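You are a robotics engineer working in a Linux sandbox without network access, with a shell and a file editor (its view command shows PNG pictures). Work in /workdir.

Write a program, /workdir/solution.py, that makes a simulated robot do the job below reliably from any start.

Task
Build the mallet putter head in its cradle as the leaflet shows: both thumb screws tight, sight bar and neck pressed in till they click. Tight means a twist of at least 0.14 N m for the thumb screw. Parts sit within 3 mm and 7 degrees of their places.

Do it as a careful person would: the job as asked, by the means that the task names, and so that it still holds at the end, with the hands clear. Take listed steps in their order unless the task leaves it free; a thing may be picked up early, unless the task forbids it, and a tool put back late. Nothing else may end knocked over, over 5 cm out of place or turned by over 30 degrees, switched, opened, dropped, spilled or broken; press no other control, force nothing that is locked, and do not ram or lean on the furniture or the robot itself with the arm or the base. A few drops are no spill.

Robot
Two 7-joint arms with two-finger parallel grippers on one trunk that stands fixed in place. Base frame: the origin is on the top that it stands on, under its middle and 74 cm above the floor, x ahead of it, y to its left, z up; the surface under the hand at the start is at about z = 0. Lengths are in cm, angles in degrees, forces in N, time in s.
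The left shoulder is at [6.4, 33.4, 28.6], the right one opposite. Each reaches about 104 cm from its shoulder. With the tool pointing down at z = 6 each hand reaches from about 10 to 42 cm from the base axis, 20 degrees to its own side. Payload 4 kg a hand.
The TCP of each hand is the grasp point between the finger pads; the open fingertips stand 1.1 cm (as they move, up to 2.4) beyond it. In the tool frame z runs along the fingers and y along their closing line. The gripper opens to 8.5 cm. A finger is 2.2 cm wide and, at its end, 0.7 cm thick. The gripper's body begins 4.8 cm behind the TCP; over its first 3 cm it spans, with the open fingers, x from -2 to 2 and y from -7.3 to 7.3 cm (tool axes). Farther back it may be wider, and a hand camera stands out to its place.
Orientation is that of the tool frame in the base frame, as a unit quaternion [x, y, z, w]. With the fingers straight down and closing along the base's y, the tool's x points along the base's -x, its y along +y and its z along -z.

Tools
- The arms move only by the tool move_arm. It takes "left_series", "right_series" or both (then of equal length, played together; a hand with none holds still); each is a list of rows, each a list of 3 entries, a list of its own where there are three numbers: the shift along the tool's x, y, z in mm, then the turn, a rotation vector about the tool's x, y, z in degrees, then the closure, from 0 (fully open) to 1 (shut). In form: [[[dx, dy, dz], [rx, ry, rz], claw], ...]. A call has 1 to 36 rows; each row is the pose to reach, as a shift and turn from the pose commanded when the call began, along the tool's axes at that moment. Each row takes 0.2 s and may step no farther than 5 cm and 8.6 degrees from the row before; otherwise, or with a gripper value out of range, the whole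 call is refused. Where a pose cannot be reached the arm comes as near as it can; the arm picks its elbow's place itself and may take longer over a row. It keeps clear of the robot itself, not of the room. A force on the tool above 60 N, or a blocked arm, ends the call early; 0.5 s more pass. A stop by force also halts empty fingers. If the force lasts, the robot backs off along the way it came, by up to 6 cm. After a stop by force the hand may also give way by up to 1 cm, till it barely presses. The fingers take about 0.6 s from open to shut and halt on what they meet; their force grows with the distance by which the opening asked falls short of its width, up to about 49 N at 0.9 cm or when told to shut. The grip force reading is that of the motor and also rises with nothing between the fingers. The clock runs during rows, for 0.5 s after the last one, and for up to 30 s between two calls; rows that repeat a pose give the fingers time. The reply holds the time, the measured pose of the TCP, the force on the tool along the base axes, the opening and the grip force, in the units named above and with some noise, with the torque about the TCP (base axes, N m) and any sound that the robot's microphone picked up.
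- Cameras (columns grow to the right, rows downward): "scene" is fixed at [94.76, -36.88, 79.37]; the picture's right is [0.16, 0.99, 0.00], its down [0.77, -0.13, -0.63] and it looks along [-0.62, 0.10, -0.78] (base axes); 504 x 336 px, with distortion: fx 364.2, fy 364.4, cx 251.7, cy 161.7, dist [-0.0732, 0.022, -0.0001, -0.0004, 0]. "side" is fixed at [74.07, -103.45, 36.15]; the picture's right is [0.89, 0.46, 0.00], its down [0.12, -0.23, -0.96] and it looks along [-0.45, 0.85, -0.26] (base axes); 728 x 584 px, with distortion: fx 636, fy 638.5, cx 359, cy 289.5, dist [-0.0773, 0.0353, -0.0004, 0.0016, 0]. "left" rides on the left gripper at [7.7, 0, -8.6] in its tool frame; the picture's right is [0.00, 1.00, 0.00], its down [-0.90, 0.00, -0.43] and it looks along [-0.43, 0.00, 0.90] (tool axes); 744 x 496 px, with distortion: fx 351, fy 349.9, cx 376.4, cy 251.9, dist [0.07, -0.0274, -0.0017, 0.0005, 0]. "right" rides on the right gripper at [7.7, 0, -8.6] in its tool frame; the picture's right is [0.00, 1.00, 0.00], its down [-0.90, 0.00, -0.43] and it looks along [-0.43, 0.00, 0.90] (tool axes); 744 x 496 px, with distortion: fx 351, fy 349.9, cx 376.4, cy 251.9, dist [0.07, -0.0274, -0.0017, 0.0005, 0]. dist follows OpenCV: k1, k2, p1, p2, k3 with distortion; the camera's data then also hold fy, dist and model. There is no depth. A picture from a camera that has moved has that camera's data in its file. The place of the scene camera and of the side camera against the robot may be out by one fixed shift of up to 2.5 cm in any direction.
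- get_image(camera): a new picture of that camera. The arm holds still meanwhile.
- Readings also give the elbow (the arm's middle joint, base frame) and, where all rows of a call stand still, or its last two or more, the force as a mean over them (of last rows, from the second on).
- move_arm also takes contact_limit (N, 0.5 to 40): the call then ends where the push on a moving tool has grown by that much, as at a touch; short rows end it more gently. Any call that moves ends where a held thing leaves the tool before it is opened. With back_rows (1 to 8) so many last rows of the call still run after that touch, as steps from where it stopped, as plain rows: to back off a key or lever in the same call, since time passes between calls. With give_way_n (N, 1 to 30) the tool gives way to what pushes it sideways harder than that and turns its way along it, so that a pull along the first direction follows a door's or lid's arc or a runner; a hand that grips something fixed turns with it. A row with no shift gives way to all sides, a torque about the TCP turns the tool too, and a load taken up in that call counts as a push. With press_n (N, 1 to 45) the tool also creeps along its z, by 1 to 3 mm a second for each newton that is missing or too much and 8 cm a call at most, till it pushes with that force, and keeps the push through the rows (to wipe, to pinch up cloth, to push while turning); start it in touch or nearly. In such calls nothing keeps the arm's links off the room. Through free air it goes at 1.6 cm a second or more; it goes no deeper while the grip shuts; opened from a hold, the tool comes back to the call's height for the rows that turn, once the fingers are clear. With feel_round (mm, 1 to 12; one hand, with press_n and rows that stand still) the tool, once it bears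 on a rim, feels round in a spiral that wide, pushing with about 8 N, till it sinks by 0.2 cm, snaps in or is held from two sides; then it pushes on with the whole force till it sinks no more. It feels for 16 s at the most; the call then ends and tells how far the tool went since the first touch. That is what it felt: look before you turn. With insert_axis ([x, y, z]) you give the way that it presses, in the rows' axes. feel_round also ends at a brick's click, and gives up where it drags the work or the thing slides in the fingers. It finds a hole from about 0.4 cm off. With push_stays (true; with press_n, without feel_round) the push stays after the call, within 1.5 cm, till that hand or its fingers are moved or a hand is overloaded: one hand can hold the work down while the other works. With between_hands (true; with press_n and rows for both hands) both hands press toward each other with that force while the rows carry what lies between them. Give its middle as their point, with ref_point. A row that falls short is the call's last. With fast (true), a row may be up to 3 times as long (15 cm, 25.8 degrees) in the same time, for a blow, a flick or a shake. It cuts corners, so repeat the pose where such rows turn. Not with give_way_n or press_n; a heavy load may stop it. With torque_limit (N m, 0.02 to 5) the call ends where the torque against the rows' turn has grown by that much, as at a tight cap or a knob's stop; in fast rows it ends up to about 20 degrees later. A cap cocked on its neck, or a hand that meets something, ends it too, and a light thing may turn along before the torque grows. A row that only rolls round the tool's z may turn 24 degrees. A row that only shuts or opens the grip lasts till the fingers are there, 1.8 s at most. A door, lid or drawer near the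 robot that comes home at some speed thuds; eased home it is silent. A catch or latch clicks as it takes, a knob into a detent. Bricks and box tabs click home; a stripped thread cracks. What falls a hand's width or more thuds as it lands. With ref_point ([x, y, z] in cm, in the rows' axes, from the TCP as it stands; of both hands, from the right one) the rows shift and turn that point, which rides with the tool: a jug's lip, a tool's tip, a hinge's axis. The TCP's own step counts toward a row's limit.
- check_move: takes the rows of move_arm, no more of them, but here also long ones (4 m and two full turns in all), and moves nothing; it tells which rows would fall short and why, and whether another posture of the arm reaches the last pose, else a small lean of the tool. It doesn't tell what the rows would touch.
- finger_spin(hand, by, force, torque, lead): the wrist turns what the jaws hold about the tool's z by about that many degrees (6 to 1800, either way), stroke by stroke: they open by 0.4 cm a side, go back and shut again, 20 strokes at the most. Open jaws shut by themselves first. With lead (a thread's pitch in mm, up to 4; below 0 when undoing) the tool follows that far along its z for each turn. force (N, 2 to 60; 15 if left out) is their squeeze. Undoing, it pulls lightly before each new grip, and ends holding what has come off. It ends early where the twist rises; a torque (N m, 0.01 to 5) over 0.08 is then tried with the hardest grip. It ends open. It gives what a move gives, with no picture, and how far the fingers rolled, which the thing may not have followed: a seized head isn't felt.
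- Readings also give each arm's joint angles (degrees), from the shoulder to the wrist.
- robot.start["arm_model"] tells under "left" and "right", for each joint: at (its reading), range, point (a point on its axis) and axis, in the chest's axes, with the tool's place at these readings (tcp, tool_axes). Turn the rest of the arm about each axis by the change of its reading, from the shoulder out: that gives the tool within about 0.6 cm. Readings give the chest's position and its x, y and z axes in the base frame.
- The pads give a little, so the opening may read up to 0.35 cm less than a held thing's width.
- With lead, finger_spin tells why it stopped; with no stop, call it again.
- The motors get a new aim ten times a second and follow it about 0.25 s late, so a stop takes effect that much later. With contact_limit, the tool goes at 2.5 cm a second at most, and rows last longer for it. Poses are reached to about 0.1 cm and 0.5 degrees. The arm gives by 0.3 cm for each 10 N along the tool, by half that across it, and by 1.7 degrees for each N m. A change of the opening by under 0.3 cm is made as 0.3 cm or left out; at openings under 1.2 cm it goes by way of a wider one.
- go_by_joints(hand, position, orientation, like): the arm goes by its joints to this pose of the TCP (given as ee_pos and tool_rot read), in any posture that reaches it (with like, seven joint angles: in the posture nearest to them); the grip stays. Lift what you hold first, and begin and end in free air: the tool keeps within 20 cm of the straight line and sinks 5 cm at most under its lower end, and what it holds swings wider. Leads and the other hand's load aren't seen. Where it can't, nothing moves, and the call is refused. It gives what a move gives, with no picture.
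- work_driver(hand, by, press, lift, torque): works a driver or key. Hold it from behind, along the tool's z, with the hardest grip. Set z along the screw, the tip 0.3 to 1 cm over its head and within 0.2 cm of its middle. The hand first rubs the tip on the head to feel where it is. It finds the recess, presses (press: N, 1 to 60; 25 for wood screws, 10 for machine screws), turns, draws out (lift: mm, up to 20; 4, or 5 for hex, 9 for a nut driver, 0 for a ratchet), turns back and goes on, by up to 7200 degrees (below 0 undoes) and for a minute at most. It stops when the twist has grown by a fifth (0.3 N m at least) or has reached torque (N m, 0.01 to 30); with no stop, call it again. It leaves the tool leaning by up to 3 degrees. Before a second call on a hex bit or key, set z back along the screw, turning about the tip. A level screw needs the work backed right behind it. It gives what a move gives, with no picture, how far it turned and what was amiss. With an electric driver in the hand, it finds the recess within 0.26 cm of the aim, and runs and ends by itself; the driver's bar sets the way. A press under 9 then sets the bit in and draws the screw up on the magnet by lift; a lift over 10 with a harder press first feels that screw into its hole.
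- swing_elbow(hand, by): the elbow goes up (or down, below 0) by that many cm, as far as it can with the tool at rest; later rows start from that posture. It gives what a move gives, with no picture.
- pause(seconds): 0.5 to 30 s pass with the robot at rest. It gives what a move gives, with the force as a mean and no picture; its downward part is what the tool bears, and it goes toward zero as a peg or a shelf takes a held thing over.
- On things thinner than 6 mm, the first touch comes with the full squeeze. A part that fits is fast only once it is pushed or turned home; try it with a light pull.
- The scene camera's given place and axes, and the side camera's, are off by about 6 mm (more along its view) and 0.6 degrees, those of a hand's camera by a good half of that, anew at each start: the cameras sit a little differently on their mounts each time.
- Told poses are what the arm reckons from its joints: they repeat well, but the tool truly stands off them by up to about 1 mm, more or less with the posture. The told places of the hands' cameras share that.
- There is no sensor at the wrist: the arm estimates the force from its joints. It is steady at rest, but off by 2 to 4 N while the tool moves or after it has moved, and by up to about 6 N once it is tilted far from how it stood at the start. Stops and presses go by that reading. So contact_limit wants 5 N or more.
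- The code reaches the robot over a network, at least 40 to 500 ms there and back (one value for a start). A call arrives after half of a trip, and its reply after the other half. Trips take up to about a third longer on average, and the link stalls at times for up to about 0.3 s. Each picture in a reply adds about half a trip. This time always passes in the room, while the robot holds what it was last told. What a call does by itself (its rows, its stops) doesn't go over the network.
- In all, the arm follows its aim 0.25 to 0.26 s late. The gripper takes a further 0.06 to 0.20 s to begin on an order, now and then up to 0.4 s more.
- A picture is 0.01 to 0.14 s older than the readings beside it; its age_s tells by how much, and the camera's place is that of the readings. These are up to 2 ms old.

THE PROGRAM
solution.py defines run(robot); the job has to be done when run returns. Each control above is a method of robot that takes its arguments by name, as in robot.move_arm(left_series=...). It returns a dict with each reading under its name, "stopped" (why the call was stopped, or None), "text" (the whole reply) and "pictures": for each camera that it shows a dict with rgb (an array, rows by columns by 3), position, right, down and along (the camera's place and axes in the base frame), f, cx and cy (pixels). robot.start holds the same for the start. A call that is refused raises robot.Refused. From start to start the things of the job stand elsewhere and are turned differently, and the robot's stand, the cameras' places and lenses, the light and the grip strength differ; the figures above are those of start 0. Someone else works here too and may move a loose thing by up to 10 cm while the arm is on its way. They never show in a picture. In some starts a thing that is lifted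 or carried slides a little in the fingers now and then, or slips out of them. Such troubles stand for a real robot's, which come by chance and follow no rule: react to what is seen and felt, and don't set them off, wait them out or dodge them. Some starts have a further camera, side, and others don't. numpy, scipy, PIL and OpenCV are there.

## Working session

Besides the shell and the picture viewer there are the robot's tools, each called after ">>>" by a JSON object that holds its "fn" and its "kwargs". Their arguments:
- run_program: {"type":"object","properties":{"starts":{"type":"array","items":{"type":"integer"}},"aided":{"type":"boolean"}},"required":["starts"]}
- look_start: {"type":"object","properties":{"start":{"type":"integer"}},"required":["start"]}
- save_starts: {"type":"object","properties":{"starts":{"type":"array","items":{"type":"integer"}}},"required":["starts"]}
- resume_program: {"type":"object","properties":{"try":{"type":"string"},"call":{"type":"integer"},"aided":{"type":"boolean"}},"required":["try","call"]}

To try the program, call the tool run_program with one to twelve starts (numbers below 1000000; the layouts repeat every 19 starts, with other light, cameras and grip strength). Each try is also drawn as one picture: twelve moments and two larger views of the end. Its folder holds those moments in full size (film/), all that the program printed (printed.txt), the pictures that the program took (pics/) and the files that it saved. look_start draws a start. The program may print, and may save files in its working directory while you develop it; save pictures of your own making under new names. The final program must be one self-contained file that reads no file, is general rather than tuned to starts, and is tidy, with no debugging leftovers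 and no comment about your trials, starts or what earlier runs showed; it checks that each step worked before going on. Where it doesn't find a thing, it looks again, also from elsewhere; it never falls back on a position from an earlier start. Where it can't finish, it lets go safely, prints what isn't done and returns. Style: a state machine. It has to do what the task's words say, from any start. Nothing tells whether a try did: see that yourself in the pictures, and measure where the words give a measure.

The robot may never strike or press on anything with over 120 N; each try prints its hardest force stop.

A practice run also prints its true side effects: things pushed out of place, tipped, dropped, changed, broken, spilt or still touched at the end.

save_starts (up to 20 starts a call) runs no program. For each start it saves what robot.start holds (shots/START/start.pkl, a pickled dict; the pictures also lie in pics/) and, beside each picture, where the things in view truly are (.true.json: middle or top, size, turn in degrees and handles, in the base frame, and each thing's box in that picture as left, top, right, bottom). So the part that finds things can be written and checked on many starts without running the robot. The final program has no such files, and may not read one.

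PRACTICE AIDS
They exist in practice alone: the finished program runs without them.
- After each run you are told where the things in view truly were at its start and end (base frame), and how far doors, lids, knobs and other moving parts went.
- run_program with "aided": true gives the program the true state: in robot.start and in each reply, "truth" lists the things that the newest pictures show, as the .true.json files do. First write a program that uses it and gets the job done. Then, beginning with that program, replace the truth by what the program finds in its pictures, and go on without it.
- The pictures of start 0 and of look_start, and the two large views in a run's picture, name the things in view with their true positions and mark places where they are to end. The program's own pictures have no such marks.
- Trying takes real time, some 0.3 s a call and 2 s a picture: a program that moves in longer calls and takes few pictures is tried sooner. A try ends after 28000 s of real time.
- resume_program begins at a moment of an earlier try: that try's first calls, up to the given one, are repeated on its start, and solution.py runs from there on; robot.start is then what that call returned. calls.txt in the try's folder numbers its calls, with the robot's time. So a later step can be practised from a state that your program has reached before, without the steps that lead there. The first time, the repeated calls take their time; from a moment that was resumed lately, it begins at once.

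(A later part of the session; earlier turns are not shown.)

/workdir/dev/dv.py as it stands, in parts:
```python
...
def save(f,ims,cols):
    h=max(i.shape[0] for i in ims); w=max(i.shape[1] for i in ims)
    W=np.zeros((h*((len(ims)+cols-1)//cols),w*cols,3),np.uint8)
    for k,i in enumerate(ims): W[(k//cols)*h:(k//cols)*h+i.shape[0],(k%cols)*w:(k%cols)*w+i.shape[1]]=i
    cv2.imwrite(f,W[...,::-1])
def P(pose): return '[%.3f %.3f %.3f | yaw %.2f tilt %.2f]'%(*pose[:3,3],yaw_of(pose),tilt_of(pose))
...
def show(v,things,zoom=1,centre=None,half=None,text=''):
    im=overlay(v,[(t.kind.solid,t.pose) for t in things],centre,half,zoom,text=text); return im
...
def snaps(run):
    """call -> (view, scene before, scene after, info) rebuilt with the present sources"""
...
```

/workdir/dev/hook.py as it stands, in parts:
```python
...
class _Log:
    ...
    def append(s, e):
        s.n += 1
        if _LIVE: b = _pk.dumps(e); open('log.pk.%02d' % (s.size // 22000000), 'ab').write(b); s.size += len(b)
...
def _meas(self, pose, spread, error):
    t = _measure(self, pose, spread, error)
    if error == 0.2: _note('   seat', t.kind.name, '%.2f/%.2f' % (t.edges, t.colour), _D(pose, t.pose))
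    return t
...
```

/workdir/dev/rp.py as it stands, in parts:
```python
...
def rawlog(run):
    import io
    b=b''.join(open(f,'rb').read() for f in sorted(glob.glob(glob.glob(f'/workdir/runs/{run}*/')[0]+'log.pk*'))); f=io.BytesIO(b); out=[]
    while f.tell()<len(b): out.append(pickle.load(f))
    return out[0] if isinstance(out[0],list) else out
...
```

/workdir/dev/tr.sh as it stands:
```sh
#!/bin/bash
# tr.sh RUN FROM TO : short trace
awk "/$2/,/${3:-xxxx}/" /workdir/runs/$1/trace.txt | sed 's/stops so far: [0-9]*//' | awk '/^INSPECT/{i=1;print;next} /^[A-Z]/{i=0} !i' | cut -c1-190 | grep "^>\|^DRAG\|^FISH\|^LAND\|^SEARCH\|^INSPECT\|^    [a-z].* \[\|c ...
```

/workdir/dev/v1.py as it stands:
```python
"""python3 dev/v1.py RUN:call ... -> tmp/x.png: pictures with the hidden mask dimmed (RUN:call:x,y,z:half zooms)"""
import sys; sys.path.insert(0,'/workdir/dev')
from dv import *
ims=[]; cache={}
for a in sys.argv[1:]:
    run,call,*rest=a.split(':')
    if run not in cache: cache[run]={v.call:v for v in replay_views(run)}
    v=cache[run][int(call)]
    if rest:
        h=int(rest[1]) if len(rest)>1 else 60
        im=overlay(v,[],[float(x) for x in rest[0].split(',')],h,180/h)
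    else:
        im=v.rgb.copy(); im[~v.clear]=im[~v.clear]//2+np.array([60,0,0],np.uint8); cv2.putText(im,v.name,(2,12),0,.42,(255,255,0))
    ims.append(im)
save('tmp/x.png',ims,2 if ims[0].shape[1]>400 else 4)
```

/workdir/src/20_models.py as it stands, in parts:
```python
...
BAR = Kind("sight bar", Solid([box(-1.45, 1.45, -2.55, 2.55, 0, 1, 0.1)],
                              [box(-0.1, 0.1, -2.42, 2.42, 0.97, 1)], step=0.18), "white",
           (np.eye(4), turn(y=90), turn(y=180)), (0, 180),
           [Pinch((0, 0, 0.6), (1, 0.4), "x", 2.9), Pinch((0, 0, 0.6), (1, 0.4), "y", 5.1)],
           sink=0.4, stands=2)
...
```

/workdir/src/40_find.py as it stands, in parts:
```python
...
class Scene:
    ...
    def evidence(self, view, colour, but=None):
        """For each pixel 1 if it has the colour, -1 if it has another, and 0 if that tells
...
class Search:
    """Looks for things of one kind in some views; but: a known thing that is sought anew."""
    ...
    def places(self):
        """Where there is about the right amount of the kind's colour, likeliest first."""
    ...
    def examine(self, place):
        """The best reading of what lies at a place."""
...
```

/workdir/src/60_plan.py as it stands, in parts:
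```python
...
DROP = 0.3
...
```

>>> {"fn": "run_program", "kwargs": {"starts": [51,52,54,55,57,58,59,60], "aided": true}}

```text
start 51: the program ran to its end; ended at 2006 s after 1152 calls; force stops 0; side effects: none; picture: runs/035_start51/film.png
truly, at the start (base frame, cm): mallet body middle [14.8, 1.7, 1.3], turned -159.0 degrees; face insert middle [35.0, -29.5, 1.3], turned -94.0 degrees; brass weight middle [43.4, -7.4, 1.1], turned 122.0 degrees; brass weight middle [35.6, -14.7, 2.7], turned -177.0 degrees; red weight middle [26.6, -9.3, 1.9], turned -109.0 degrees; red weight middle [27.8, -13.9, 1.9], turned -158.0 degrees; crown plate middle [25.6, 33.5, 0.9], turned 33.0 degrees; thumb screw middle [21.0, -9.4, 1.0], turned -73.0 degrees; thumb screw middle [40.9, -30.6, 1.0], turned 150.0 degrees; sight bar middle [8.3, -22.5, 0.5], turned -148.0 degrees; putter neck middle [40.1, -9.0, 1.1], turned 140.0 degrees; leaflet middle [57.7, -13.0, 13.3], turned -86.0 degrees; parts block middle [30.7, -34.2, 0.7], turned -94.0 degrees; crown rest middle [33.0, 24.4, 0.5], turned -90.0 degrees; masking tape middle [70.0, -53.0, 1.3], turned -90.0 degrees
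truly, at the end (base frame, cm): mallet body middle [30.5, -10.1, 2.1], turned -90.0 degrees; face insert middle [25.8, -10.1, 2.3], turned -90.0 degrees; brass weight middle [28.7, -14.2, 2.3], turned 123.0 degrees; brass weight middle [28.7, -6.0, 2.3], turned -179.0 degrees; red weight middle [33.3, -13.2, 2.3], turned -109.0 degrees; red weight middle [33.3, -7.0, 2.3], turned -166.0 degrees; crown plate middle [30.8, -10.1, 3.0], turned -91.0 degrees; thumb screw middle [31.0, -13.4, 3.3], turned -164.0 degrees; thumb screw middle [31.0, -6.8, 3.3], turned 139.0 degrees; sight bar middle [30.9, -10.1, 3.1], turned 89.0 degrees; putter neck middle [26.1, -14.4, 5.6], turned -91.0 degrees; parts block middle [30.6, -34.3, 0.7], turned -93.0 degrees; crown rest middle [33.0, 24.4, 0.5], turned -90.0 degrees
13 setbacks: the brass weight slipped out of the fingers | the brass weight is not in its seat | the thumb screw slipped out of the fingers | the thumb screw is not in its seat | the thumb screw slipped out of the fingers | the thumb screw is not in its seat 
 The putter head is built.
calls 1152 peak MB 388

start 52: the program ran to its end; ended at 1725 s after 833 calls; force stops 0; side effects: none; picture: runs/035_start52/film.png
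truly, at the start (base frame, cm): mallet body middle [16.8, 17.2, 1.3], turned 72.0 degrees; face insert middle [33.9, -30.0, 1.3], turned -93.0 degrees; brass weight middle [18.8, -13.5, 1.1], turned 128.0 degrees; brass weight middle [31.1, -8.6, 1.9], turned -75.0 degrees; red weight middle [41.9, -36.1, 1.1], turned -168.0 degrees; red weight middle [38.7, -20.1, 1.1], turned 103.0 degrees; crown plate middle [34.0, 21.3, 1.2], turned 80.0 degrees; thumb screw middle [34.6, -1.7, 1.0], turned 84.0 degrees; thumb screw middle [38.4, -14.6, 1.0], turned 29.0 degrees; sight bar middle [28.3, -19.1, 1.0], turned -93.0 degrees; putter neck middle [16.2, -32.2, 1.1], turned -65.0 degrees; leaflet middle [57.2, -18.8, 13.3], turned -95.0 degrees; parts block middle [29.7, -34.8, 0.7], turned -93.0 degrees; masking tape middle [70.0, -53.0, 1.3], turned -90.0 degrees; crown rest middle [34.1, 28.6, 0.5], turned -114.0 degrees; mug middle [58.0, -73.0, 4.8], turned -50.0 degrees
truly, at the end (base frame, cm): mallet body middle [30.6, -10.1, 2.1], turned -90.0 degrees; face insert middle [25.9, -10.0, 2.3], turned -90.0 degrees; brass weight middle [28.8, -6.0, 2.3], turned 125.0 degrees; brass weight middle [28.8, -14.2, 2.3], turned -161.0 degrees; red weight middle [33.4, -13.2, 2.3], turned -166.0 degrees; red weight middle [33.4, -7.0, 2.3], turned 100.0 degrees; crown plate middle [31.0, -10.0, 3.0], turned -90.0 degrees; thumb screw middle [31.1, -10.2, 2.2], turned 0.0 degrees; thumb screw middle [31.1, -6.8, 3.3], turned -18.0 degrees; sight bar middle [28.3, -19.1, 1.0], turned -93.0 degrees; putter neck middle [16.2, -32.2, 1.1], turned -65.0 degrees; parts block middle [29.7, -34.8, 0.7], turned -93.0 degrees; crown rest middle [34.1, 28.6, 0.5], turned -114.0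 degrees
23 setbacks: the brass weight slipped out of the fingers | the brass weight is not in its seat | the thumb screw slipped out of the fingers | the thumb screw is not in its seat | the thumb screw slipped out of the fingers | the thumb screw is not in its seat 
 Not done: right thumb screw in and tight; sight bar pressed in; neck pressed in.
calls 833 peak MB 429

start 54: the program ran to its end; ended at 1359 s after 790 calls; force stops 0; side effects: none; picture: runs/035_start54/film.png
truly, at the start (base frame, cm): mallet body middle [16.5, -2.7, 1.3], turned 65.0 degrees; face insert middle [43.8, -24.1, 1.3], turned -45.0 degrees; brass weight middle [33.2, -22.3, 0.9], turned -37.0 degrees; brass weight middle [23.3, -13.4, 1.9], turned -154.0 degrees; red weight middle [27.9, -26.2, 1.1], turned -65.0 degrees; red weight middle [49.9, -22.2, 1.1], turned -128.0 degrees; crown plate middle [27.3, 16.6, 0.4], turned 137.0 degrees; thumb screw middle [34.9, -38.6, 1.0], turned -82.0 degrees; thumb screw middle [46.6, -12.9, 1.0], turned -20.0 degrees; sight bar middle [36.8, -14.7, 2.1], turned 149.0 degrees; putter neck middle [31.6, -0.7, 1.1], turned 164.0 degrees; leaflet middle [53.3, -0.5, 13.3], turned -45.0 degrees; parts block middle [44.5, -30.4, 0.7], turned -45.0 degrees
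truly, at the end (base frame, cm): mallet body middle [11.8, -11.8, 1.3], turned -59.0 degrees; face insert middle [7.8, -14.2, 1.5], turned -59.0 degrees; brass weight middle [12.4, -16.2, 1.5], turned -84.0 degrees; brass weight middle [8.2, -9.2, 1.5], turned -170.0 degrees; red weight middle [12.2, -11.3, 1.3], turned 102.0 degrees; red weight middle [32.6, -13.9, 1.9], turned -145.0 degrees; crown plate middle [14.9, -1.5, 0.4], turned 136.0 degrees; thumb screw middle [34.9, -38.6, 1.0], turned -82.0 degrees; thumb screw middle [46.6, -12.9, 1.0], turned -20.0 degrees; sight bar middle [3.1, -12.5, 0.5], turned 45.0 degrees; putter neck middle [31.6, -0.7, 1.1], turned 164.0 degrees; leaflet middle [53.3, -0.5, 13.3], turned -45.0 degrees; parts block middle [44.5, -30.4, 0.7], turned -45.0 degrees; ferrules carton middle [26.2, 47.4, 2.8], turned -48.0 degrees; crown rest middle [5.9, 12.3, 0.5], turned -45.0 degrees
32 setbacks: no grip found for the brass weight | no grip found for the brass weight | the brass weight slipped out of the fingers | the brass weight is not in its seat | the red weight slipped out of the fingers | the red weight is not in its seat 
 Not done: crown plate on to the body; left thumb screw in and tight; right thumb screw in and tight; sight bar pressed in; neck pressed in.
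calls 790 peak MB 347

start 55: the program ran to its end; ended at 1684 s after 946 calls; force stops 0; side effects: none; picture: runs/035_start55/film.png
truly, at the start (base frame, cm): mallet body middle [11.9, 2.8, 1.3], turned 96.0 degrees; face insert middle [33.3, -27.2, 1.3], turned -88.0 degrees; brass weight middle [20.1, -15.5, 1.1], turned -139.0 degrees; brass weight middle [43.9, -33.9, 1.1], turned 139.0 degrees; red weight middle [40.7, -42.8, 1.1], turned -21.0 degrees; red weight middle [34.6, -0.9, 0.9], turned -81.0 degrees; crown plate middle [23.8, 25.2, 1.0], turned -170.0 degrees; thumb screw middle [41.2, -11.6, 1.0], turned 109.0 degrees; thumb screw middle [38.7, -18.4, 1.0], turned -97.0 degrees; sight bar middle [17.5, -38.0, 0.5], turned 141.0 degrees; putter neck middle [11.8, -13.5, 1.1], turned 163.0 degrees; leaflet middle [55.6, -3.3, 13.3], turned -95.0 degrees; mug middle [58.0, -73.0, 4.8], turned -50.0 degrees; masking tape middle [70.0, -53.0, 1.3], turned -90.0 degrees; shaft shims carton middle [72.0, -70.0, 2.8], turned -95.0 degrees; parts block middle [29.4, -32.3, 0.7], turned -88.0 degrees
truly, at the end (base frame, cm): mallet body middle [30.6, -10.1, 2.1], turned -89.0 degrees; face insert middle [25.9, -10.1, 2.3], turned -89.0 degrees; brass weight middle [28.7, -6.0, 2.3], turned -104.0 degrees; brass weight middle [28.8, -14.2, 2.3], turned 150.0 degrees; red weight middle [33.3, -6.9, 2.3], turned -31.0 degrees; red weight middle [33.4, -13.1, 2.3], turned -29.0 degrees; crown plate middle [30.9, -10.1, 3.0], turned -90.0 degrees; thumb screw middle [30.6, -10.0, 2.0], turned 128.0 degrees; thumb screw middle [31.0, -6.8, 3.3], turned -104.0 degrees; sight bar middle [17.5, -38.0, 0.5], turned 141.0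 degrees; putter neck middle [11.8, -13.5, 1.1], turned 163.0 degrees; parts block middle [29.4, -32.3, 0.7], turned -88.0 degrees; crown rest middle [32.9, 24.5, 0.5], turned -90.0 degrees
26 setbacks: the brass weight slipped out of the fingers | the brass weight is not in its seat | the red weight slipped out of the fingers | the red weight is not in its seat | the thumb screw slipped out of the fingers | the thumb screw is not in its seat 
 Not done: right thumb screw in and tight; sight bar pressed in; neck pressed in.
calls 946 peak MB 429

start 57: the program ran to its end; ended at 2021 s after 1118 calls; force stops 0; side effects: none; picture: runs/035_start57/film.png
truly, at the start (base frame, cm): mallet body middle [18.6, -18.5, 1.3], turned 90.0 degrees; face insert middle [48.1, -28.7, 1.3], turned -45.0 degrees; brass weight middle [34.7, -22.2, 1.9], turned 34.0 degrees; brass weight middle [29.2, -23.6, 2.7], turned 97.0 degrees; red weight middle [67.2, -38.6, 1.1], turned 92.0 degrees; red weight middle [38.9, -12.2, 1.1], turned -117.0 degrees; crown plate middle [25.8, 9.2, 1.2], turned 137.0 degrees; thumb screw middle [34.8, -31.6, 1.0], turned -32.0 degrees; thumb screw middle [31.7, -37.8, 1.0], turned -50.0 degrees; sight bar middle [34.7, -52.6, 0.5], turned 68.0 degrees; putter neck middle [23.3, -38.2, 1.1], turned 163.0 degrees; leaflet middle [61.2, -6.2, 13.3], turned -32.0 degrees; crown rest middle [22.0, 5.0, 0.5], turned -59.0 degrees; parts block middle [48.9, -35.1, 0.7], turned -45.0 degrees
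truly, at the end (base frame, cm): mallet body middle [35.8, -20.9, 2.1], turned -45.0 degrees; face insert middle [32.5, -24.2, 2.3], turned -45.0 degrees; brass weight middle [37.4, -25.1, 2.3], turned 27.0 degrees; brass weight middle [31.6, -19.4, 2.3], turned 90.0 degrees; red weight middle [40.0, -21.2, 2.3], turned 90.0 degrees; red weight middle [35.6, -16.8, 2.3], turned -116.0 degrees; crown plate middle [36.0, -20.7, 3.0], turned -45.0 degrees; thumb screw middle [38.4, -22.9, 3.3], turned 24.0 degrees; thumb screw middle [33.8, -18.3, 3.3], turned -55.0 degrees; sight bar middle [36.1, -20.7, 3.2], turned 133.0 degrees; putter neck middle [23.3, -38.2, 1.1], turned 163.0 degrees; ferrules carton middle [33.2, 40.3, 2.8], turned -48.0 degrees; crown rest middle [22.0, 5.0, 0.5], turned -59.0 degrees; parts block middle [48.9, -35.1, 0.7], turned -45.0 degrees; lead tape carton middle [21.9, 50.2, 2.8], turned -41.0 degrees
20 setbacks: the brass weight slipped out of the fingers | the brass weight is not in its seat | the thumb screw slipped out of the fingers | the thumb screw is not in its seat | the sight bar slipped out of the fingers | the sight bar is not in its seat 
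 Not done: sight bar pressed in; neck pressed in.
calls 1118 peak MB 378

start 58: the program ran to its end; ended at 912 s after 627 calls; force stops 0; side effects: none; picture: runs/035_start58/film.png
truly, at the start (base frame, cm): mallet body middle [30.7, 15.5, 1.3], turned -97.0 degrees; face insert middle [29.6, -20.6, 1.3], turned -91.0 degrees; brass weight middle [13.2, -15.0, 1.1], turned -172.0 degrees; brass weight middle [26.7, -8.8, 1.7], turned 14.0 degrees; red weight middle [35.2, -21.2, 1.1], turned -132.0 degrees; red weight middle [20.5, -10.6, 2.7], turned 93.0 degrees; crown plate middle [37.8, 38.7, 0.4], turned -127.0 degrees; thumb screw middle [13.9, 8.8, 1.0], turned -89.0 degrees; thumb screw middle [37.0, -8.7, 1.0], turned 134.0 degrees; sight bar middle [32.5, -42.3, 0.5], turned -169.0 degrees; putter neck middle [6.8, -14.9, 1.1], turned -21.0 degrees; leaflet middle [52.8, 2.4, 13.3], turned -82.0 degrees; crown rest middle [27.9, 29.5, 0.5], turned -90.0 degrees; parts block middle [25.5, -25.6, 0.7], turned -91.0 degrees; masking tape middle [65.0, -48.0, 1.3], turned -90.0 degrees; ferrules carton middle [67.0, 40.0, 2.8], turned -93.0 degrees
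truly, at the end (base frame, cm): mallet body middle [25.6, -5.0, 2.1], turned -90.0 degrees; face insert middle [20.9, -5.1, 2.3], turned -90.0 degrees; brass weight middle [23.8, -1.0, 2.3], turned -172.0 degrees; brass weight middle [23.9, -9.1, 2.3], turned -116.0 degrees; red weight middle [28.4, -8.0, 2.3], turned -168.0 degrees; red weight middle [28.4, -1.9, 2.3], turned 97.0 degrees; crown plate middle [37.8, 38.7, 0.4], turned -127.0 degrees; thumb screw middle [13.9, 8.8, 1.0], turned -89.0 degrees; thumb screw middle [37.0, -8.7, 1.0], turned 134.0 degrees; sight bar middle [32.5, -42.3, 0.5], turned -169.0 degrees; putter neck middle [6.8, -14.9, 1.1], turned -21.0 degrees; crown rest middle [27.9, 29.5, 0.5], turned -90.0 degrees; parts block middle [25.5, -25.6, 0.7], turned -91.0 degrees; mug middle [53.0, -68.0, 4.8], turned -50.0 degrees
18 setbacks: the brass weight slipped out of the fingers | the brass weight is not in its seat | the red weight slipped out of the fingers | the red weight is not in its seat | the red weight slipped out of the fingers | the red weight is not in its seat 
 Not done: red weight into the right rear pocket; crown plate on to the body; left thumb screw in and tight; right thumb screw in and tight; sight bar 
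calls 627 peak MB 316

start 59: the program ran to its end; ended at 1530 s after 840 calls; force stops 0; side effects: none; picture: runs/035_start59/film.png
truly, at the start (base frame, cm): mallet body middle [14.5, -12.7, 1.3], turned -121.0 degrees; face insert middle [32.4, -42.1, 1.3], turned -87.0 degrees; brass weight middle [27.8, -10.2, 1.1], turned 24.0 degrees; brass weight middle [18.7, -43.5, 1.1], turned 75.0 degrees; red weight middle [36.7, -30.0, 1.1], turned 86.0 degrees; red weight middle [18.6, -25.7, 1.1], turned -71.0 degrees; crown plate middle [34.1, 24.1, 1.0], turned 151.0 degrees; thumb screw middle [36.6, -33.9, 1.0], turned -1.0 degrees; thumb screw middle [38.5, -9.8, 1.0], turned 149.0 degrees; sight bar middle [26.7, -25.2, 2.1], turned 11.0 degrees; putter neck middle [40.0, -21.3, 1.1], turned 139.0 degrees; crown rest middle [32.9, 14.5, 0.5], turned -90.0 degrees; parts block middle [28.6, -47.2, 0.7], turned -87.0 degrees; leaflet middle [56.4, -22.6, 13.3], turned -95.0 degrees; masking tape middle [70.0, -63.0, 1.3], turned -90.0 degrees; mug middle [58.0, -83.0, 4.8], turned -50.0 degrees
truly, at the end (base frame, cm): mallet body middle [30.6, -20.0, 2.1], turned -89.0 degrees; face insert middle [25.9, -20.1, 2.3], turned 91.0 degrees; brass weight middle [28.9, -24.2, 2.3], turned 35.0 degrees; brass weight middle [28.7, -16.0, 2.3], turned 125.0 degrees; red weight middle [33.5, -23.0, 2.3], turned 80.0 degrees; red weight middle [33.3, -16.8, 2.3], turned -78.0 degrees; crown plate middle [31.0, -20.0, 3.0], turned -88.0 degrees; thumb screw middle [31.3, -19.9, 2.0], turned -19.0 degrees; thumb screw middle [31.0, -16.7, 3.3], turned 144.0 degrees; sight bar middle [30.3, -1.3, 0.5], turned 0.0 degrees; putter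 neck middle [40.0, -21.3, 1.1], turned 139.0 degrees; parts block middle [28.6, -47.2, 0.7], turned -88.0 degrees; leaflet middle [56.4, -22.6, 13.3], turned -95.0 degrees
23 setbacks: the thumb screw slipped out of the fingers | the thumb screw is not in its seat | nothing comes out of the body's hollow | the thumb screw is not where it was seen | the thumb screw is not where it was seen | the thumb screw is not where it was seen 
 Not done: right thumb screw in and tight; sight bar pressed in; neck pressed in.
calls 840 peak MB 429

start 60: the program ran to its end; ended at 2102 s after 1228 calls; force stops 0; side effects: none; picture: runs/035_start60/film.png
truly, at the start (base frame, cm): mallet body middle [21.9, 2.7, 1.3], turned 111.0 degrees; face insert middle [38.1, -32.8, 1.3], turned -101.0 degrees; brass weight middle [25.0, -12.3, 2.7], turned -99.0 degrees; brass weight middle [38.7, -18.0, 1.1], turned -29.0 degrees; red weight middle [16.0, -38.0, 1.1], turned -138.0 degrees; red weight middle [19.4, -8.5, 1.1], turned -117.0 degrees; crown plate middle [39.2, 38.4, 0.4], turned 0.0 degrees; thumb screw middle [39.6, -6.8, 1.0], turned -51.0 degrees; thumb screw middle [32.7, -18.7, 0.8], turned -5.0 degrees; sight bar middle [27.0, -18.7, 1.4], turned -115.0 degrees; putter neck middle [9.3, -15.2, 1.1], turned -46.0 degrees; leaflet middle [56.4, -20.7, 13.3], turned -90.0 degrees; parts block middle [33.2, -36.9, 0.7], turned -101.0 degrees; crown rest middle [32.9, 24.5, 0.5], turned -90.0 degrees; masking tape middle [70.0, -53.0, 1.3], turned -90.0 degrees
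truly, at the end (base frame, cm): mallet body middle [30.6, -10.1, 2.1], turned -90.0 degrees; face insert middle [25.9, -10.1, 2.3], turned -90.0 degrees; brass weight middle [28.8, -14.2, 2.3], turned 117.0 degrees; brass weight middle [28.8, -6.0, 2.3], turned -31.0 degrees; red weight middle [33.4, -7.0, 2.3], turned -137.0 degrees; red weight middle [33.4, -13.2, 2.3], turned 170.0 degrees; crown plate middle [30.9, -10.0, 3.0], turned -90.0 degrees; thumb screw middle [31.1, -6.8, 3.3], turned -103.0 degrees; thumb screw middle [31.1, -13.4, 3.3], turned -133.0 degrees; sight bar middle [31.0, -10.1, 3.1], turned -90.0 degrees; putter neck middle [26.2, -14.5, 5.6], turned -90.0 degrees; parts block middle [33.2, -36.9, 0.7], turned -101.0 degrees; crown rest middle [32.9, 24.5, 0.5], turned -90.0 degrees
16 setbacks: the brass weight slipped out of the fingers | the brass weight is not in its seat | the jaws have shut to 0.00 cm, but not on the brass weight a | the brass weight is not where it was seen | the red weight slipped out of the fingers | the red weight is not in its seat 
 The putter head is built.
calls 1228 peak MB 446
```

```bash
cd /workdir && cat > dev/fish.sh <<'EOF'
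#!/bin/bash
# short summary of each fishing: contact heights (TCP z) and outcome
for r in "$@"; do echo "== $r"; awk '/STRESS DROP/{d=$4" "$5} /^    true/{t=$0} /^FISH/{f=1; printf "%s %s:", $2, d; next} f&&/contact_limit.: 7/{for(i=1;i<=NF;i++) if($i~/^z[0-9]/) printf " %s%s", (n++?"":$1" "), $i} f&&/^[A-Z]/{print " ->",$1; f=0; n=0}' /workdir/runs/$r/trace.txt; done
EOF
chmod +x dev/fish.sh; dev/fish.sh 035_start{51,52,54,55,57,58,59,60}
```

```text
== 035_start51
t=730 thumb screw: #493 z5.14 -> LAND
t=1080 thumb screw: #647 z5.12 -> LAND
t=1538 sight bar: #856 z6.64 z6.64 z6.64 z6.05 -> LAND
== 035_start52
t=1122 thumb screw: #601 z5.16 z5.17 z5.15 z6.08 -> INSPECT
== 035_start54
t=689 red weight: #481 z4.41 -> LAND
== 035_start55
t=338 red weight: #282 z4.40 -> LAND
t=736 thumb screw: #563 z5.15 z5.16 z5.16 z5.78 -> INSPECT
== 035_start57
t=801 thumb screw: #507 z5.16 -> LAND
t=1118 sight bar: #649 z6.77 z6.76 z6.71 z6.09 -> INSPECT
t=1422 sight bar: #816 z6.11 z6.11 z6.11 z6.11 -> INSPECT
t=1531 sight bar: #871 z6.09 z6.10 z6.10 z6.10 -> INSPECT
t=1632 sight bar: #924 z6.11 z6.11 z6.09 z6.11 -> INSPECT
== 035_start58
t=420 brass weight: #306 z5.36 z4.40 -> LAND
== 035_start59
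t=480 thumb screw: #380 z5.19 z5.15 z5.15 z5.77 -> INSPECT
== 035_start60
t=351 brass weight: #246 z4.33 -> LAND
t=660 red weight: #436 z5.30 z5.30 z5.30 z4.93 -> INSPECT
t=745 red weight: #484 z4.79 -> LAND
t=1045 thumb screw: #684 z5.13 -> LAND
t=1353 thumb screw: #807 z5.12 -> LAND
t=1778 sight bar: #1013 z6.64 z6.64 z6.65 z6.06 -> LAND
```

```bash
cd /workdir && export OMP_NUM_THREADS=1 OPENBLAS_NUM_THREADS=1; for r in 52:1122 55:736 59:480 57:1118; do awk "/^FISH t=${r#*:}/,/^CHOOSE/" runs/035_start${r%:*}/trace.txt | grep "pic" | tr -d '\n'; echo; done; echo; dev/tr.sh 035_start54 "^FISH" | cut -c1-130 | head -24; echo ======; dev/tr.sh 035_start58 "Done: red weight into the left" | cut -c1-130 | head -22; echo =====; dev/tr.sh 035_start57 "^FISH t=1118" | cut -c1-130 | head -30
```

```text
   #596 pic   #620 pic   #630 pic
   #558 pic   #582 pic   #592 pic
   #375 pic   #399 pic   #411 pic
   #644 pic   #670 pic   #680 pic

FISH t=689
LAND t=716
SEARCH t=722
>> the red weight is not where it was seen
 true [ [22.1, 4.0, 1.3] tilt 90 err [ 0.1 -0.13 -0.4 ]
 true [ [23.2, 7.4, 1.5] tilt 0 err [-1. -3.53 -0.6 ]
 red weight [23.27 3.88 0.90|y-57.3 t90.0] 0.51/0.63 s18 
>> the red weight is not where it was seen
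 true [ [22.1, 4.0, 1.3] tilt 90 err [ 0.74 3.35 -0.22]
 true [ [23.2, 7.4, 1.5] tilt 0 err [-0.36 -0.05 -0.42]
 red weight [22.84 7.35 0.00|y-0.2 t0.0] 0.48/0.54 s18 
 true [ [22.1, 4.0, 1.3] tilt 90 err [ 0.1 0.14 -0.4 ]
 true [ [23.2, 7.4, 1.5] tilt 0 err [-1. -3.26 -0.6 ]
 red weight [23.28 4.14 0.90|y-177.4 t90.0] 0.45/0.50 s18 
 left w1.8 seat=False cost 13.4 n3 pick [ 33. -60. 3. -0. 0. 60.] place [ 41. -78. 3. 0. 0. -102.] [13.52 -7.60 0.90|y-76.0 t90.0]
>> the red weight does not lie as it did
>> the red weight is not where it was seen
 true [ [22.1, 4.0, 1.3] tilt 90 err [ 0.27 -0.23 -0.4 ]
 true [ [23.2, 7.4, 1.5] tilt 0 err [-0.83 -3.63 -0.6 ]
 red weight [23.45 3.81 0.90|y175.7 t90.0] 0.45/0.47 s18 
>> the red weight is not where it was seen
 true [ [22.1, 4.0, 1.3] tilt 90 err [ 1.08 3.41 -0.22]
 true [ [23.2, 7.4, 1.5] tilt 0 err [-0.02 0.01 -0.42]
 red weight [23.18 7.41 0.00|y0.2 t0.0] 0.53/0.60 s18 
======
>> Done: red weight into the left rear pocket
 true [ [26.0, -5.0, 2.5] tilt 27 err [-0.02 0.03 -0.03]
 true [ [28.4, -1.8, 2.3] tilt 0 err [-2.42 -3.17 0.17]
 red weight [25.87 -5.38 1.49|y69.4 t23.2] 0.69/0.76 s18 TUMBLED
 left w1.2 seat=True cost 2.6 n1 pick [ 39. -56. 5. -6. -5. -48.] place [ 53. -67. 5. 9. 12. -38.] [28.47 -8.07 1.14|y75.2 t0.1]
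>> STRESS DROP red weight [-0.4 2.1 0. ]
>> the red weight slipped out of the fingers
>> the red weight is not in its seat
 true [ [28.4, -8.1, 2.6] tilt 160 err [-0.14 -0.05 -0.43]
 red weight [28.26 -8.15 3.25|y176.7 t180.0] 0.65/0.85 s17 
>> no grip found for the red weight
 true [ [28.4, -8.1, 2.6] tilt 160 err [ 0.1 0.01 -0.2 ]
 red weight [28.16 -8.15 3.42|y178.5 t161.4] 0.92/0.84 s18 TUMBLED
>> no grip found for the red weight
DRAG t=720
>> the red weight is not where it was seen
 red weight [31.24 -10.75 3.42|y178.5 t161.4] 0.92/0.84 s18 TUMBLED
 true [ [28.4, -8.1, 2.3] tilt 180 err [ 0.02 0.02 -0.13]
 red weight [28.42 -8.08 3.25|y174.4 t180.0] 0.76/0.90 s18 
>> no grip found for the red weight
DRAG t=767
>> the red weight is not where it was seen
=====
FISH t=1118
>> nothing comes out of the body's hollow
INSPECT t=1184
SEARCH t=1185
 missing ['sight bar']
SEARCH t=1195
 missing ['sight bar']
SEARCH t=1199
 missing ['sight bar']
SEARCH t=1211
 missing ['sight bar']
SEARCH t=1218
 missing ['sight bar']
SEARCH t=1222
 missing ['sight bar']
SEARCH t=1230
 missing ['sight bar']
SEARCH t=1238
 missing ['sight bar']
SEARCH t=1250
 missing ['sight bar']
SEARCH t=1264
>> no place from which to see the sight bar
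 sight bar [3.13 38.57 1.45|y-9.5 t90.0] 0.88/0.46 s10 
 missing ['sight bar']
SEARCH t=1277
 missing ['sight bar']
SEARCH t=1299
 missing ['sight bar']
SEARCH t=1302
```

```bash
cd /workdir && export OMP_NUM_THREADS=1 OPENBLAS_NUM_THREADS=1; python3 dev/v1.py 035_start52:{596,620}:31.1,-10.1,2.6:70 035_start55:{558,582}:30.9,-10.1,2.6:70 035_start59:{375,399}:31,-20,2.6:70 035_start57:{644,670}:36,-20.7,3:80;  awk '/^FISH t=1118/,/xxx/' runs/035_start57/trace.txt | grep "seat sight\|bears" | head -8; awk '/^FISH/,/^SEARCH/' runs/035_start54/trace.txt | cut -c1-150; python3 - <<'EOF'
import sys; sys.path.insert(0,'/workdir/dev')
from rp import rawlog
for run,a,b in (('035_start54',479,487),('035_start55',280,286),('035_start52',599,609),('035_start55',561,571),('035_start59',378,388),('035_start51',491,497)):
    log=rawlog(run); print(run)
    for i in range(a,b):
        n,k,r=log[i]; h='left' if 'left_series' in k else 'right'
        if n=='move_arm': print('  ',i,r[h+'_ee_pos'][2],r[h+'_opening'],r[h+'_force'],(r['stopped'] or '')[:70])
EOF
```

```text
FISH t=689
   #476 pic
   fit anchor cradle 0.79 (-0.01 +0.05 +0.06|-0.0 -0.0 +0.0)
   fit anchor mallet body 0.81 (-0.01 +0.00 -0.00|-0.0 -0.0 -0.1)
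   #481 move_arm {'contact_limit': 7} z4.41 F [0.6, 2.0, 5.6] o 3.0  
LAND t=716
   #486 move_arm {'contact_limit': 7} z7.60 F [0.4, 1.8, 0.2] o 0.0 STOP stopped in row 4 (left hand): the held thing left the tool; the commanded pos
SEARCH t=722
035_start54
   479 10.21 3.0 [0.8, 1.6, -0.2] 
   480 10.11 3.0 [-0.4, 0.6, 0.6] 
   481 4.41 3.0 [0.6, 2.0, 5.6] 
   482 4.46 2.48 [0.1, 1.7, 5.8] 
   483 9.89 2.44 [-0.6, 0.7, -3.9] 
   485 9.04 2.44 [-0.9, 3.0, -2.3] 
   486 7.6 0.0 [0.4, 1.8, 0.2] stopped in row 4 (left hand): the held thing left the tool; the comman
035_start55
   280 10.15 2.96 [0.5, -1.0, 0.7] 
   281 10.16 2.96 [0.1, -0.6, 0.5] 
   282 4.4 2.96 [0.5, 0.6, 0.8] stopped in row 31 (right hand): the force on the tool changed by as mu
   283 4.41 1.77 [-0.1, 0.2, 0.4] 
   284 10.09 1.77 [-1.1, 0.1, -1.3] 
035_start52
   599 10.05 3.04 [-1.0, -0.5, 1.7] 
   600 10.18 3.04 [-2.0, -1.3, 2.2] 
   601 5.16 3.04 [-0.4, -0.5, 1.7] stopped in row 28 (right hand): the force on the tool changed by as mu
   602 5.49 0.0 [-0.3, -0.9, 8.8] 
   603 6.56 0.0 [-0.4, -2.0, 1.3] stopped in row 4 (right hand): the held thing left the tool; the comma
   604 6.57 3.0 [-0.3, -2.0, 1.0] 
   605 10.17 3.0 [0.3, -0.3, 0.1] 
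   606 9.96 3.0 [-0.3, -1.1, 1.0] 
   607 10.15 3.0 [0.7, -0.2, 0.4] 
   608 5.17 3.0 [-0.7, -1.5, 2.5] stopped in row 29 (right hand): the force on the tool changed by as mu
035_start55
   561 10.29 3.0 [-0.8, -0.5, -0.7] 
   562 10.12 3.0 [-0.5, -1.0, -0.2] 
   563 5.15 3.0 [-0.6, -0.9, 1.9] stopped in row 29 (right hand): the force on the tool changed by as mu
   564 5.67 0.0 [-0.4, -1.2, 2.7] stopped in row 1 (right hand): the held thing left the tool; the comma
   565 10.21 0.0 [-0.5, 0.3, -0.1] 
   566 10.19 3.0 [-0.4, 0.2, 0.0] 
   567 10.08 3.0 [-0.6, 0.3, 0.2] 
   568 10.23 3.0 [-1.0, 0.0, 0.3] 
   569 10.23 3.0 [-0.5, 0.2, 0.2] 
   570 5.16 3.0 [-1.5, -0.9, 1.2] stopped in row 29 (right hand): the force on the tool changed by as mu
035_start59
   378 10.11 2.95 [-1.0, 0.5, 1.1] 
   379 10.17 2.95 [-0.7, -0.4, 0.6] 
   380 5.19 2.95 [1.1, 0.4, 1.5] stopped in row 27 (right hand): the force on the tool changed by as mu
   381 5.66 0.0 [-0.2, -0.5, 14.4] 
   382 9.59 0.0 [-0.6, 0.6, 0.6] 
   383 9.59 2.99 [-0.5, 0.6, 0.6] 
   384 10.15 2.99 [-1.1, 0.5, -0.1] 
   385 10.15 2.99 [-1.2, 0.8, 0.2] 
   386 10.16 2.99 [-0.8, 0.8, 0.1] 
   387 5.15 2.99 [0.2, 0.4, 2.7] stopped in row 28 (right hand): the force on the tool changed by as mu
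035_start51
   491 10.12 3.04 [0.8, -0.2, -0.1] 
   492 10.14 3.04 [0.5, -0.2, 0.0] 
   493 5.14 3.04 [-0.7, -0.6, 1.7] stopped in row 29 (left hand): the force on the tool changed by as muc
   494 5.15 0.57 [-1.1, -1.1, 1.4] 
   495 10.13 0.57 [0.4, -0.5, -0.1] 
```

View /workdir/tmp/x.png

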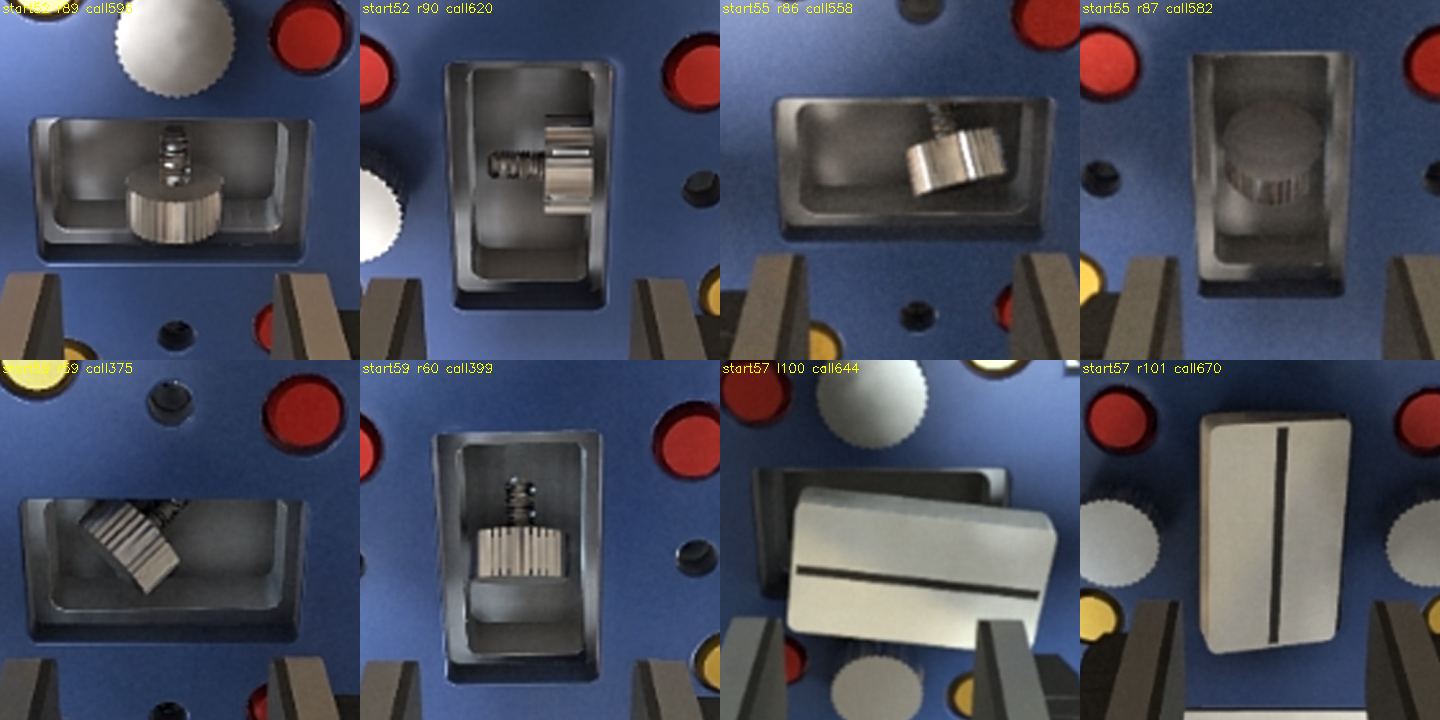

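```bash
cd /workdir && export OMP_NUM_THREADS=1 OPENBLAS_NUM_THREADS=1; for r in 57 51 60; do awk '/STRESS DROP sight/,/^FISH/' runs/035_start$r/trace.txt | grep "pic" | tr -d '\n'; echo; done; (timeout 560 python3 dev/snap.py 035_start57 &  timeout 560 python3 dev/snap.py 035_start51; wait)
```

```text
   #631 pic   #637 pic
   #780 pic   #783 pic   #795 pic   #801 pic   #804 pic   #816 pic   #819 pic   #831 pic   #836 pic   #843 pic   #848 pic
   #946 pic   #952 pic   #955 pic   #968 pic   #971 pic   #983 pic   #986 pic   #998 pic   #1003 pic
035_start57 167 views; replayed to 1118 of 1119
035_start51 165 views; replayed to 1152 of 1153
```

```bash
cd /workdir && export OMP_NUM_THREADS=1 OPENBLAS_NUM_THREADS=1; (timeout 570 python3 dev/snap.py 035_start60 &  timeout 570 python3 dev/snap.py 035_start59; wait)
```

```text
035_start59 144 views; replayed to 840 of 841
035_start60 175 views; replayed to 1228 of 1229
```

```bash
cd /workdir && export OMP_NUM_THREADS=1 OPENBLAS_NUM_THREADS=1; for r in 51 60; do dev/tr.sh 035_start$r "STRESS DROP sight" "^FISH" | cut -c1-150; done; cat > tmp/t3.py <<'EOF'
import sys; sys.path.insert(0,'/workdir/dev')
from dv import *
ims=[]; ev=[]
for run,cs in (('035_start57',(631,637)),('035_start51',(780,783)),('035_start60',(946,952))):
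  S,get=snaps(run)
  for c in cs:
    v,_,sc=get(c); sc.things=[t for t in sc.things if t.kind is not BAR]; se=Search(sc,BAR,[v]); u=[u for u in v.truth if u['name']=='sight bar'][0]; T=np.array(u['centre'])
    print(c,T,u['tilt'],se.places()[:4].round(1).tolist())
    b=se.examine(T[:2]); print('   ',b.centre,P(b.pose),'%.2f/%.2f'%(b.edges,b.colour))
    ims.append(show(v,[b],1.5,T,75)); rgb=v.rgb; v.rgb=np.repeat((127+127*se.evidence[v]).astype(np.uint8)[...,None],3,2); ev.append(show(v,[],1.5,T,75)); v.rgb=rgb
save('tmp/x.png',ims+ev,6)
EOF
python3 tmp/t3.py
```

```text
>> STRESS DROP sight bar [-0.4 -0.3 0. ]
>> the sight bar slipped out of the fingers
>> it has not clicked home
>> the sight bar is not in its seat
 true [ [30.4, -10.2, 3.5] tilt 10 err [ 0. -0.02 0.04]
 sight bar [30.31 -10.22 3.05|y90.7 t10.4] 0.91/0.56 s18 LOOSE
FISH t=1538
>> STRESS DROP sight bar [-0.1 0.6 0. ]
>> the sight bar slipped out of the fingers
>> it has not clicked home
>> the sight bar is not in its seat
FISH t=1778
631 [ 35.2 -20.8   3.9] 0 [[33.5, -21.3]]
    [ 35.188 -20.782   3.878] [35.180 -20.771 3.379 | yaw 127.85 tilt 1.53] 0.96/0.72
637 [ 35.2 -20.8   3.9] 0 []
    [ 35.246 -20.792   3.917] [35.258 -20.798 3.418 | yaw 128.00 tilt 1.50] 0.96/0.62
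780 [ 30.4 -10.1   3.5] 10 []
    [ 30.333 -10.128   3.425] [30.253 -10.133 2.932 | yaw 91.06 tilt 9.26] 0.97/0.55
783 [ 30.4 -10.1   3.5] 10 []
    [ 30.322 -10.104   3.428] [30.234 -10.099 2.936 | yaw 91.11 tilt 10.06] 0.95/0.48
946 [ 31.3 -10.    3.5] 10 []
    [31.36  -9.985  3.509] [31.433 -9.982 3.014 | yaw 92.30 tilt 8.39] 0.95/0.59
952 [ 31.3 -10.    3.5] 10 [[33.5, -10.1]]
    [31.316 -9.994  3.506] [31.401 -9.992 3.013 | yaw 91.25 tilt 9.86] 0.92/0.58
```

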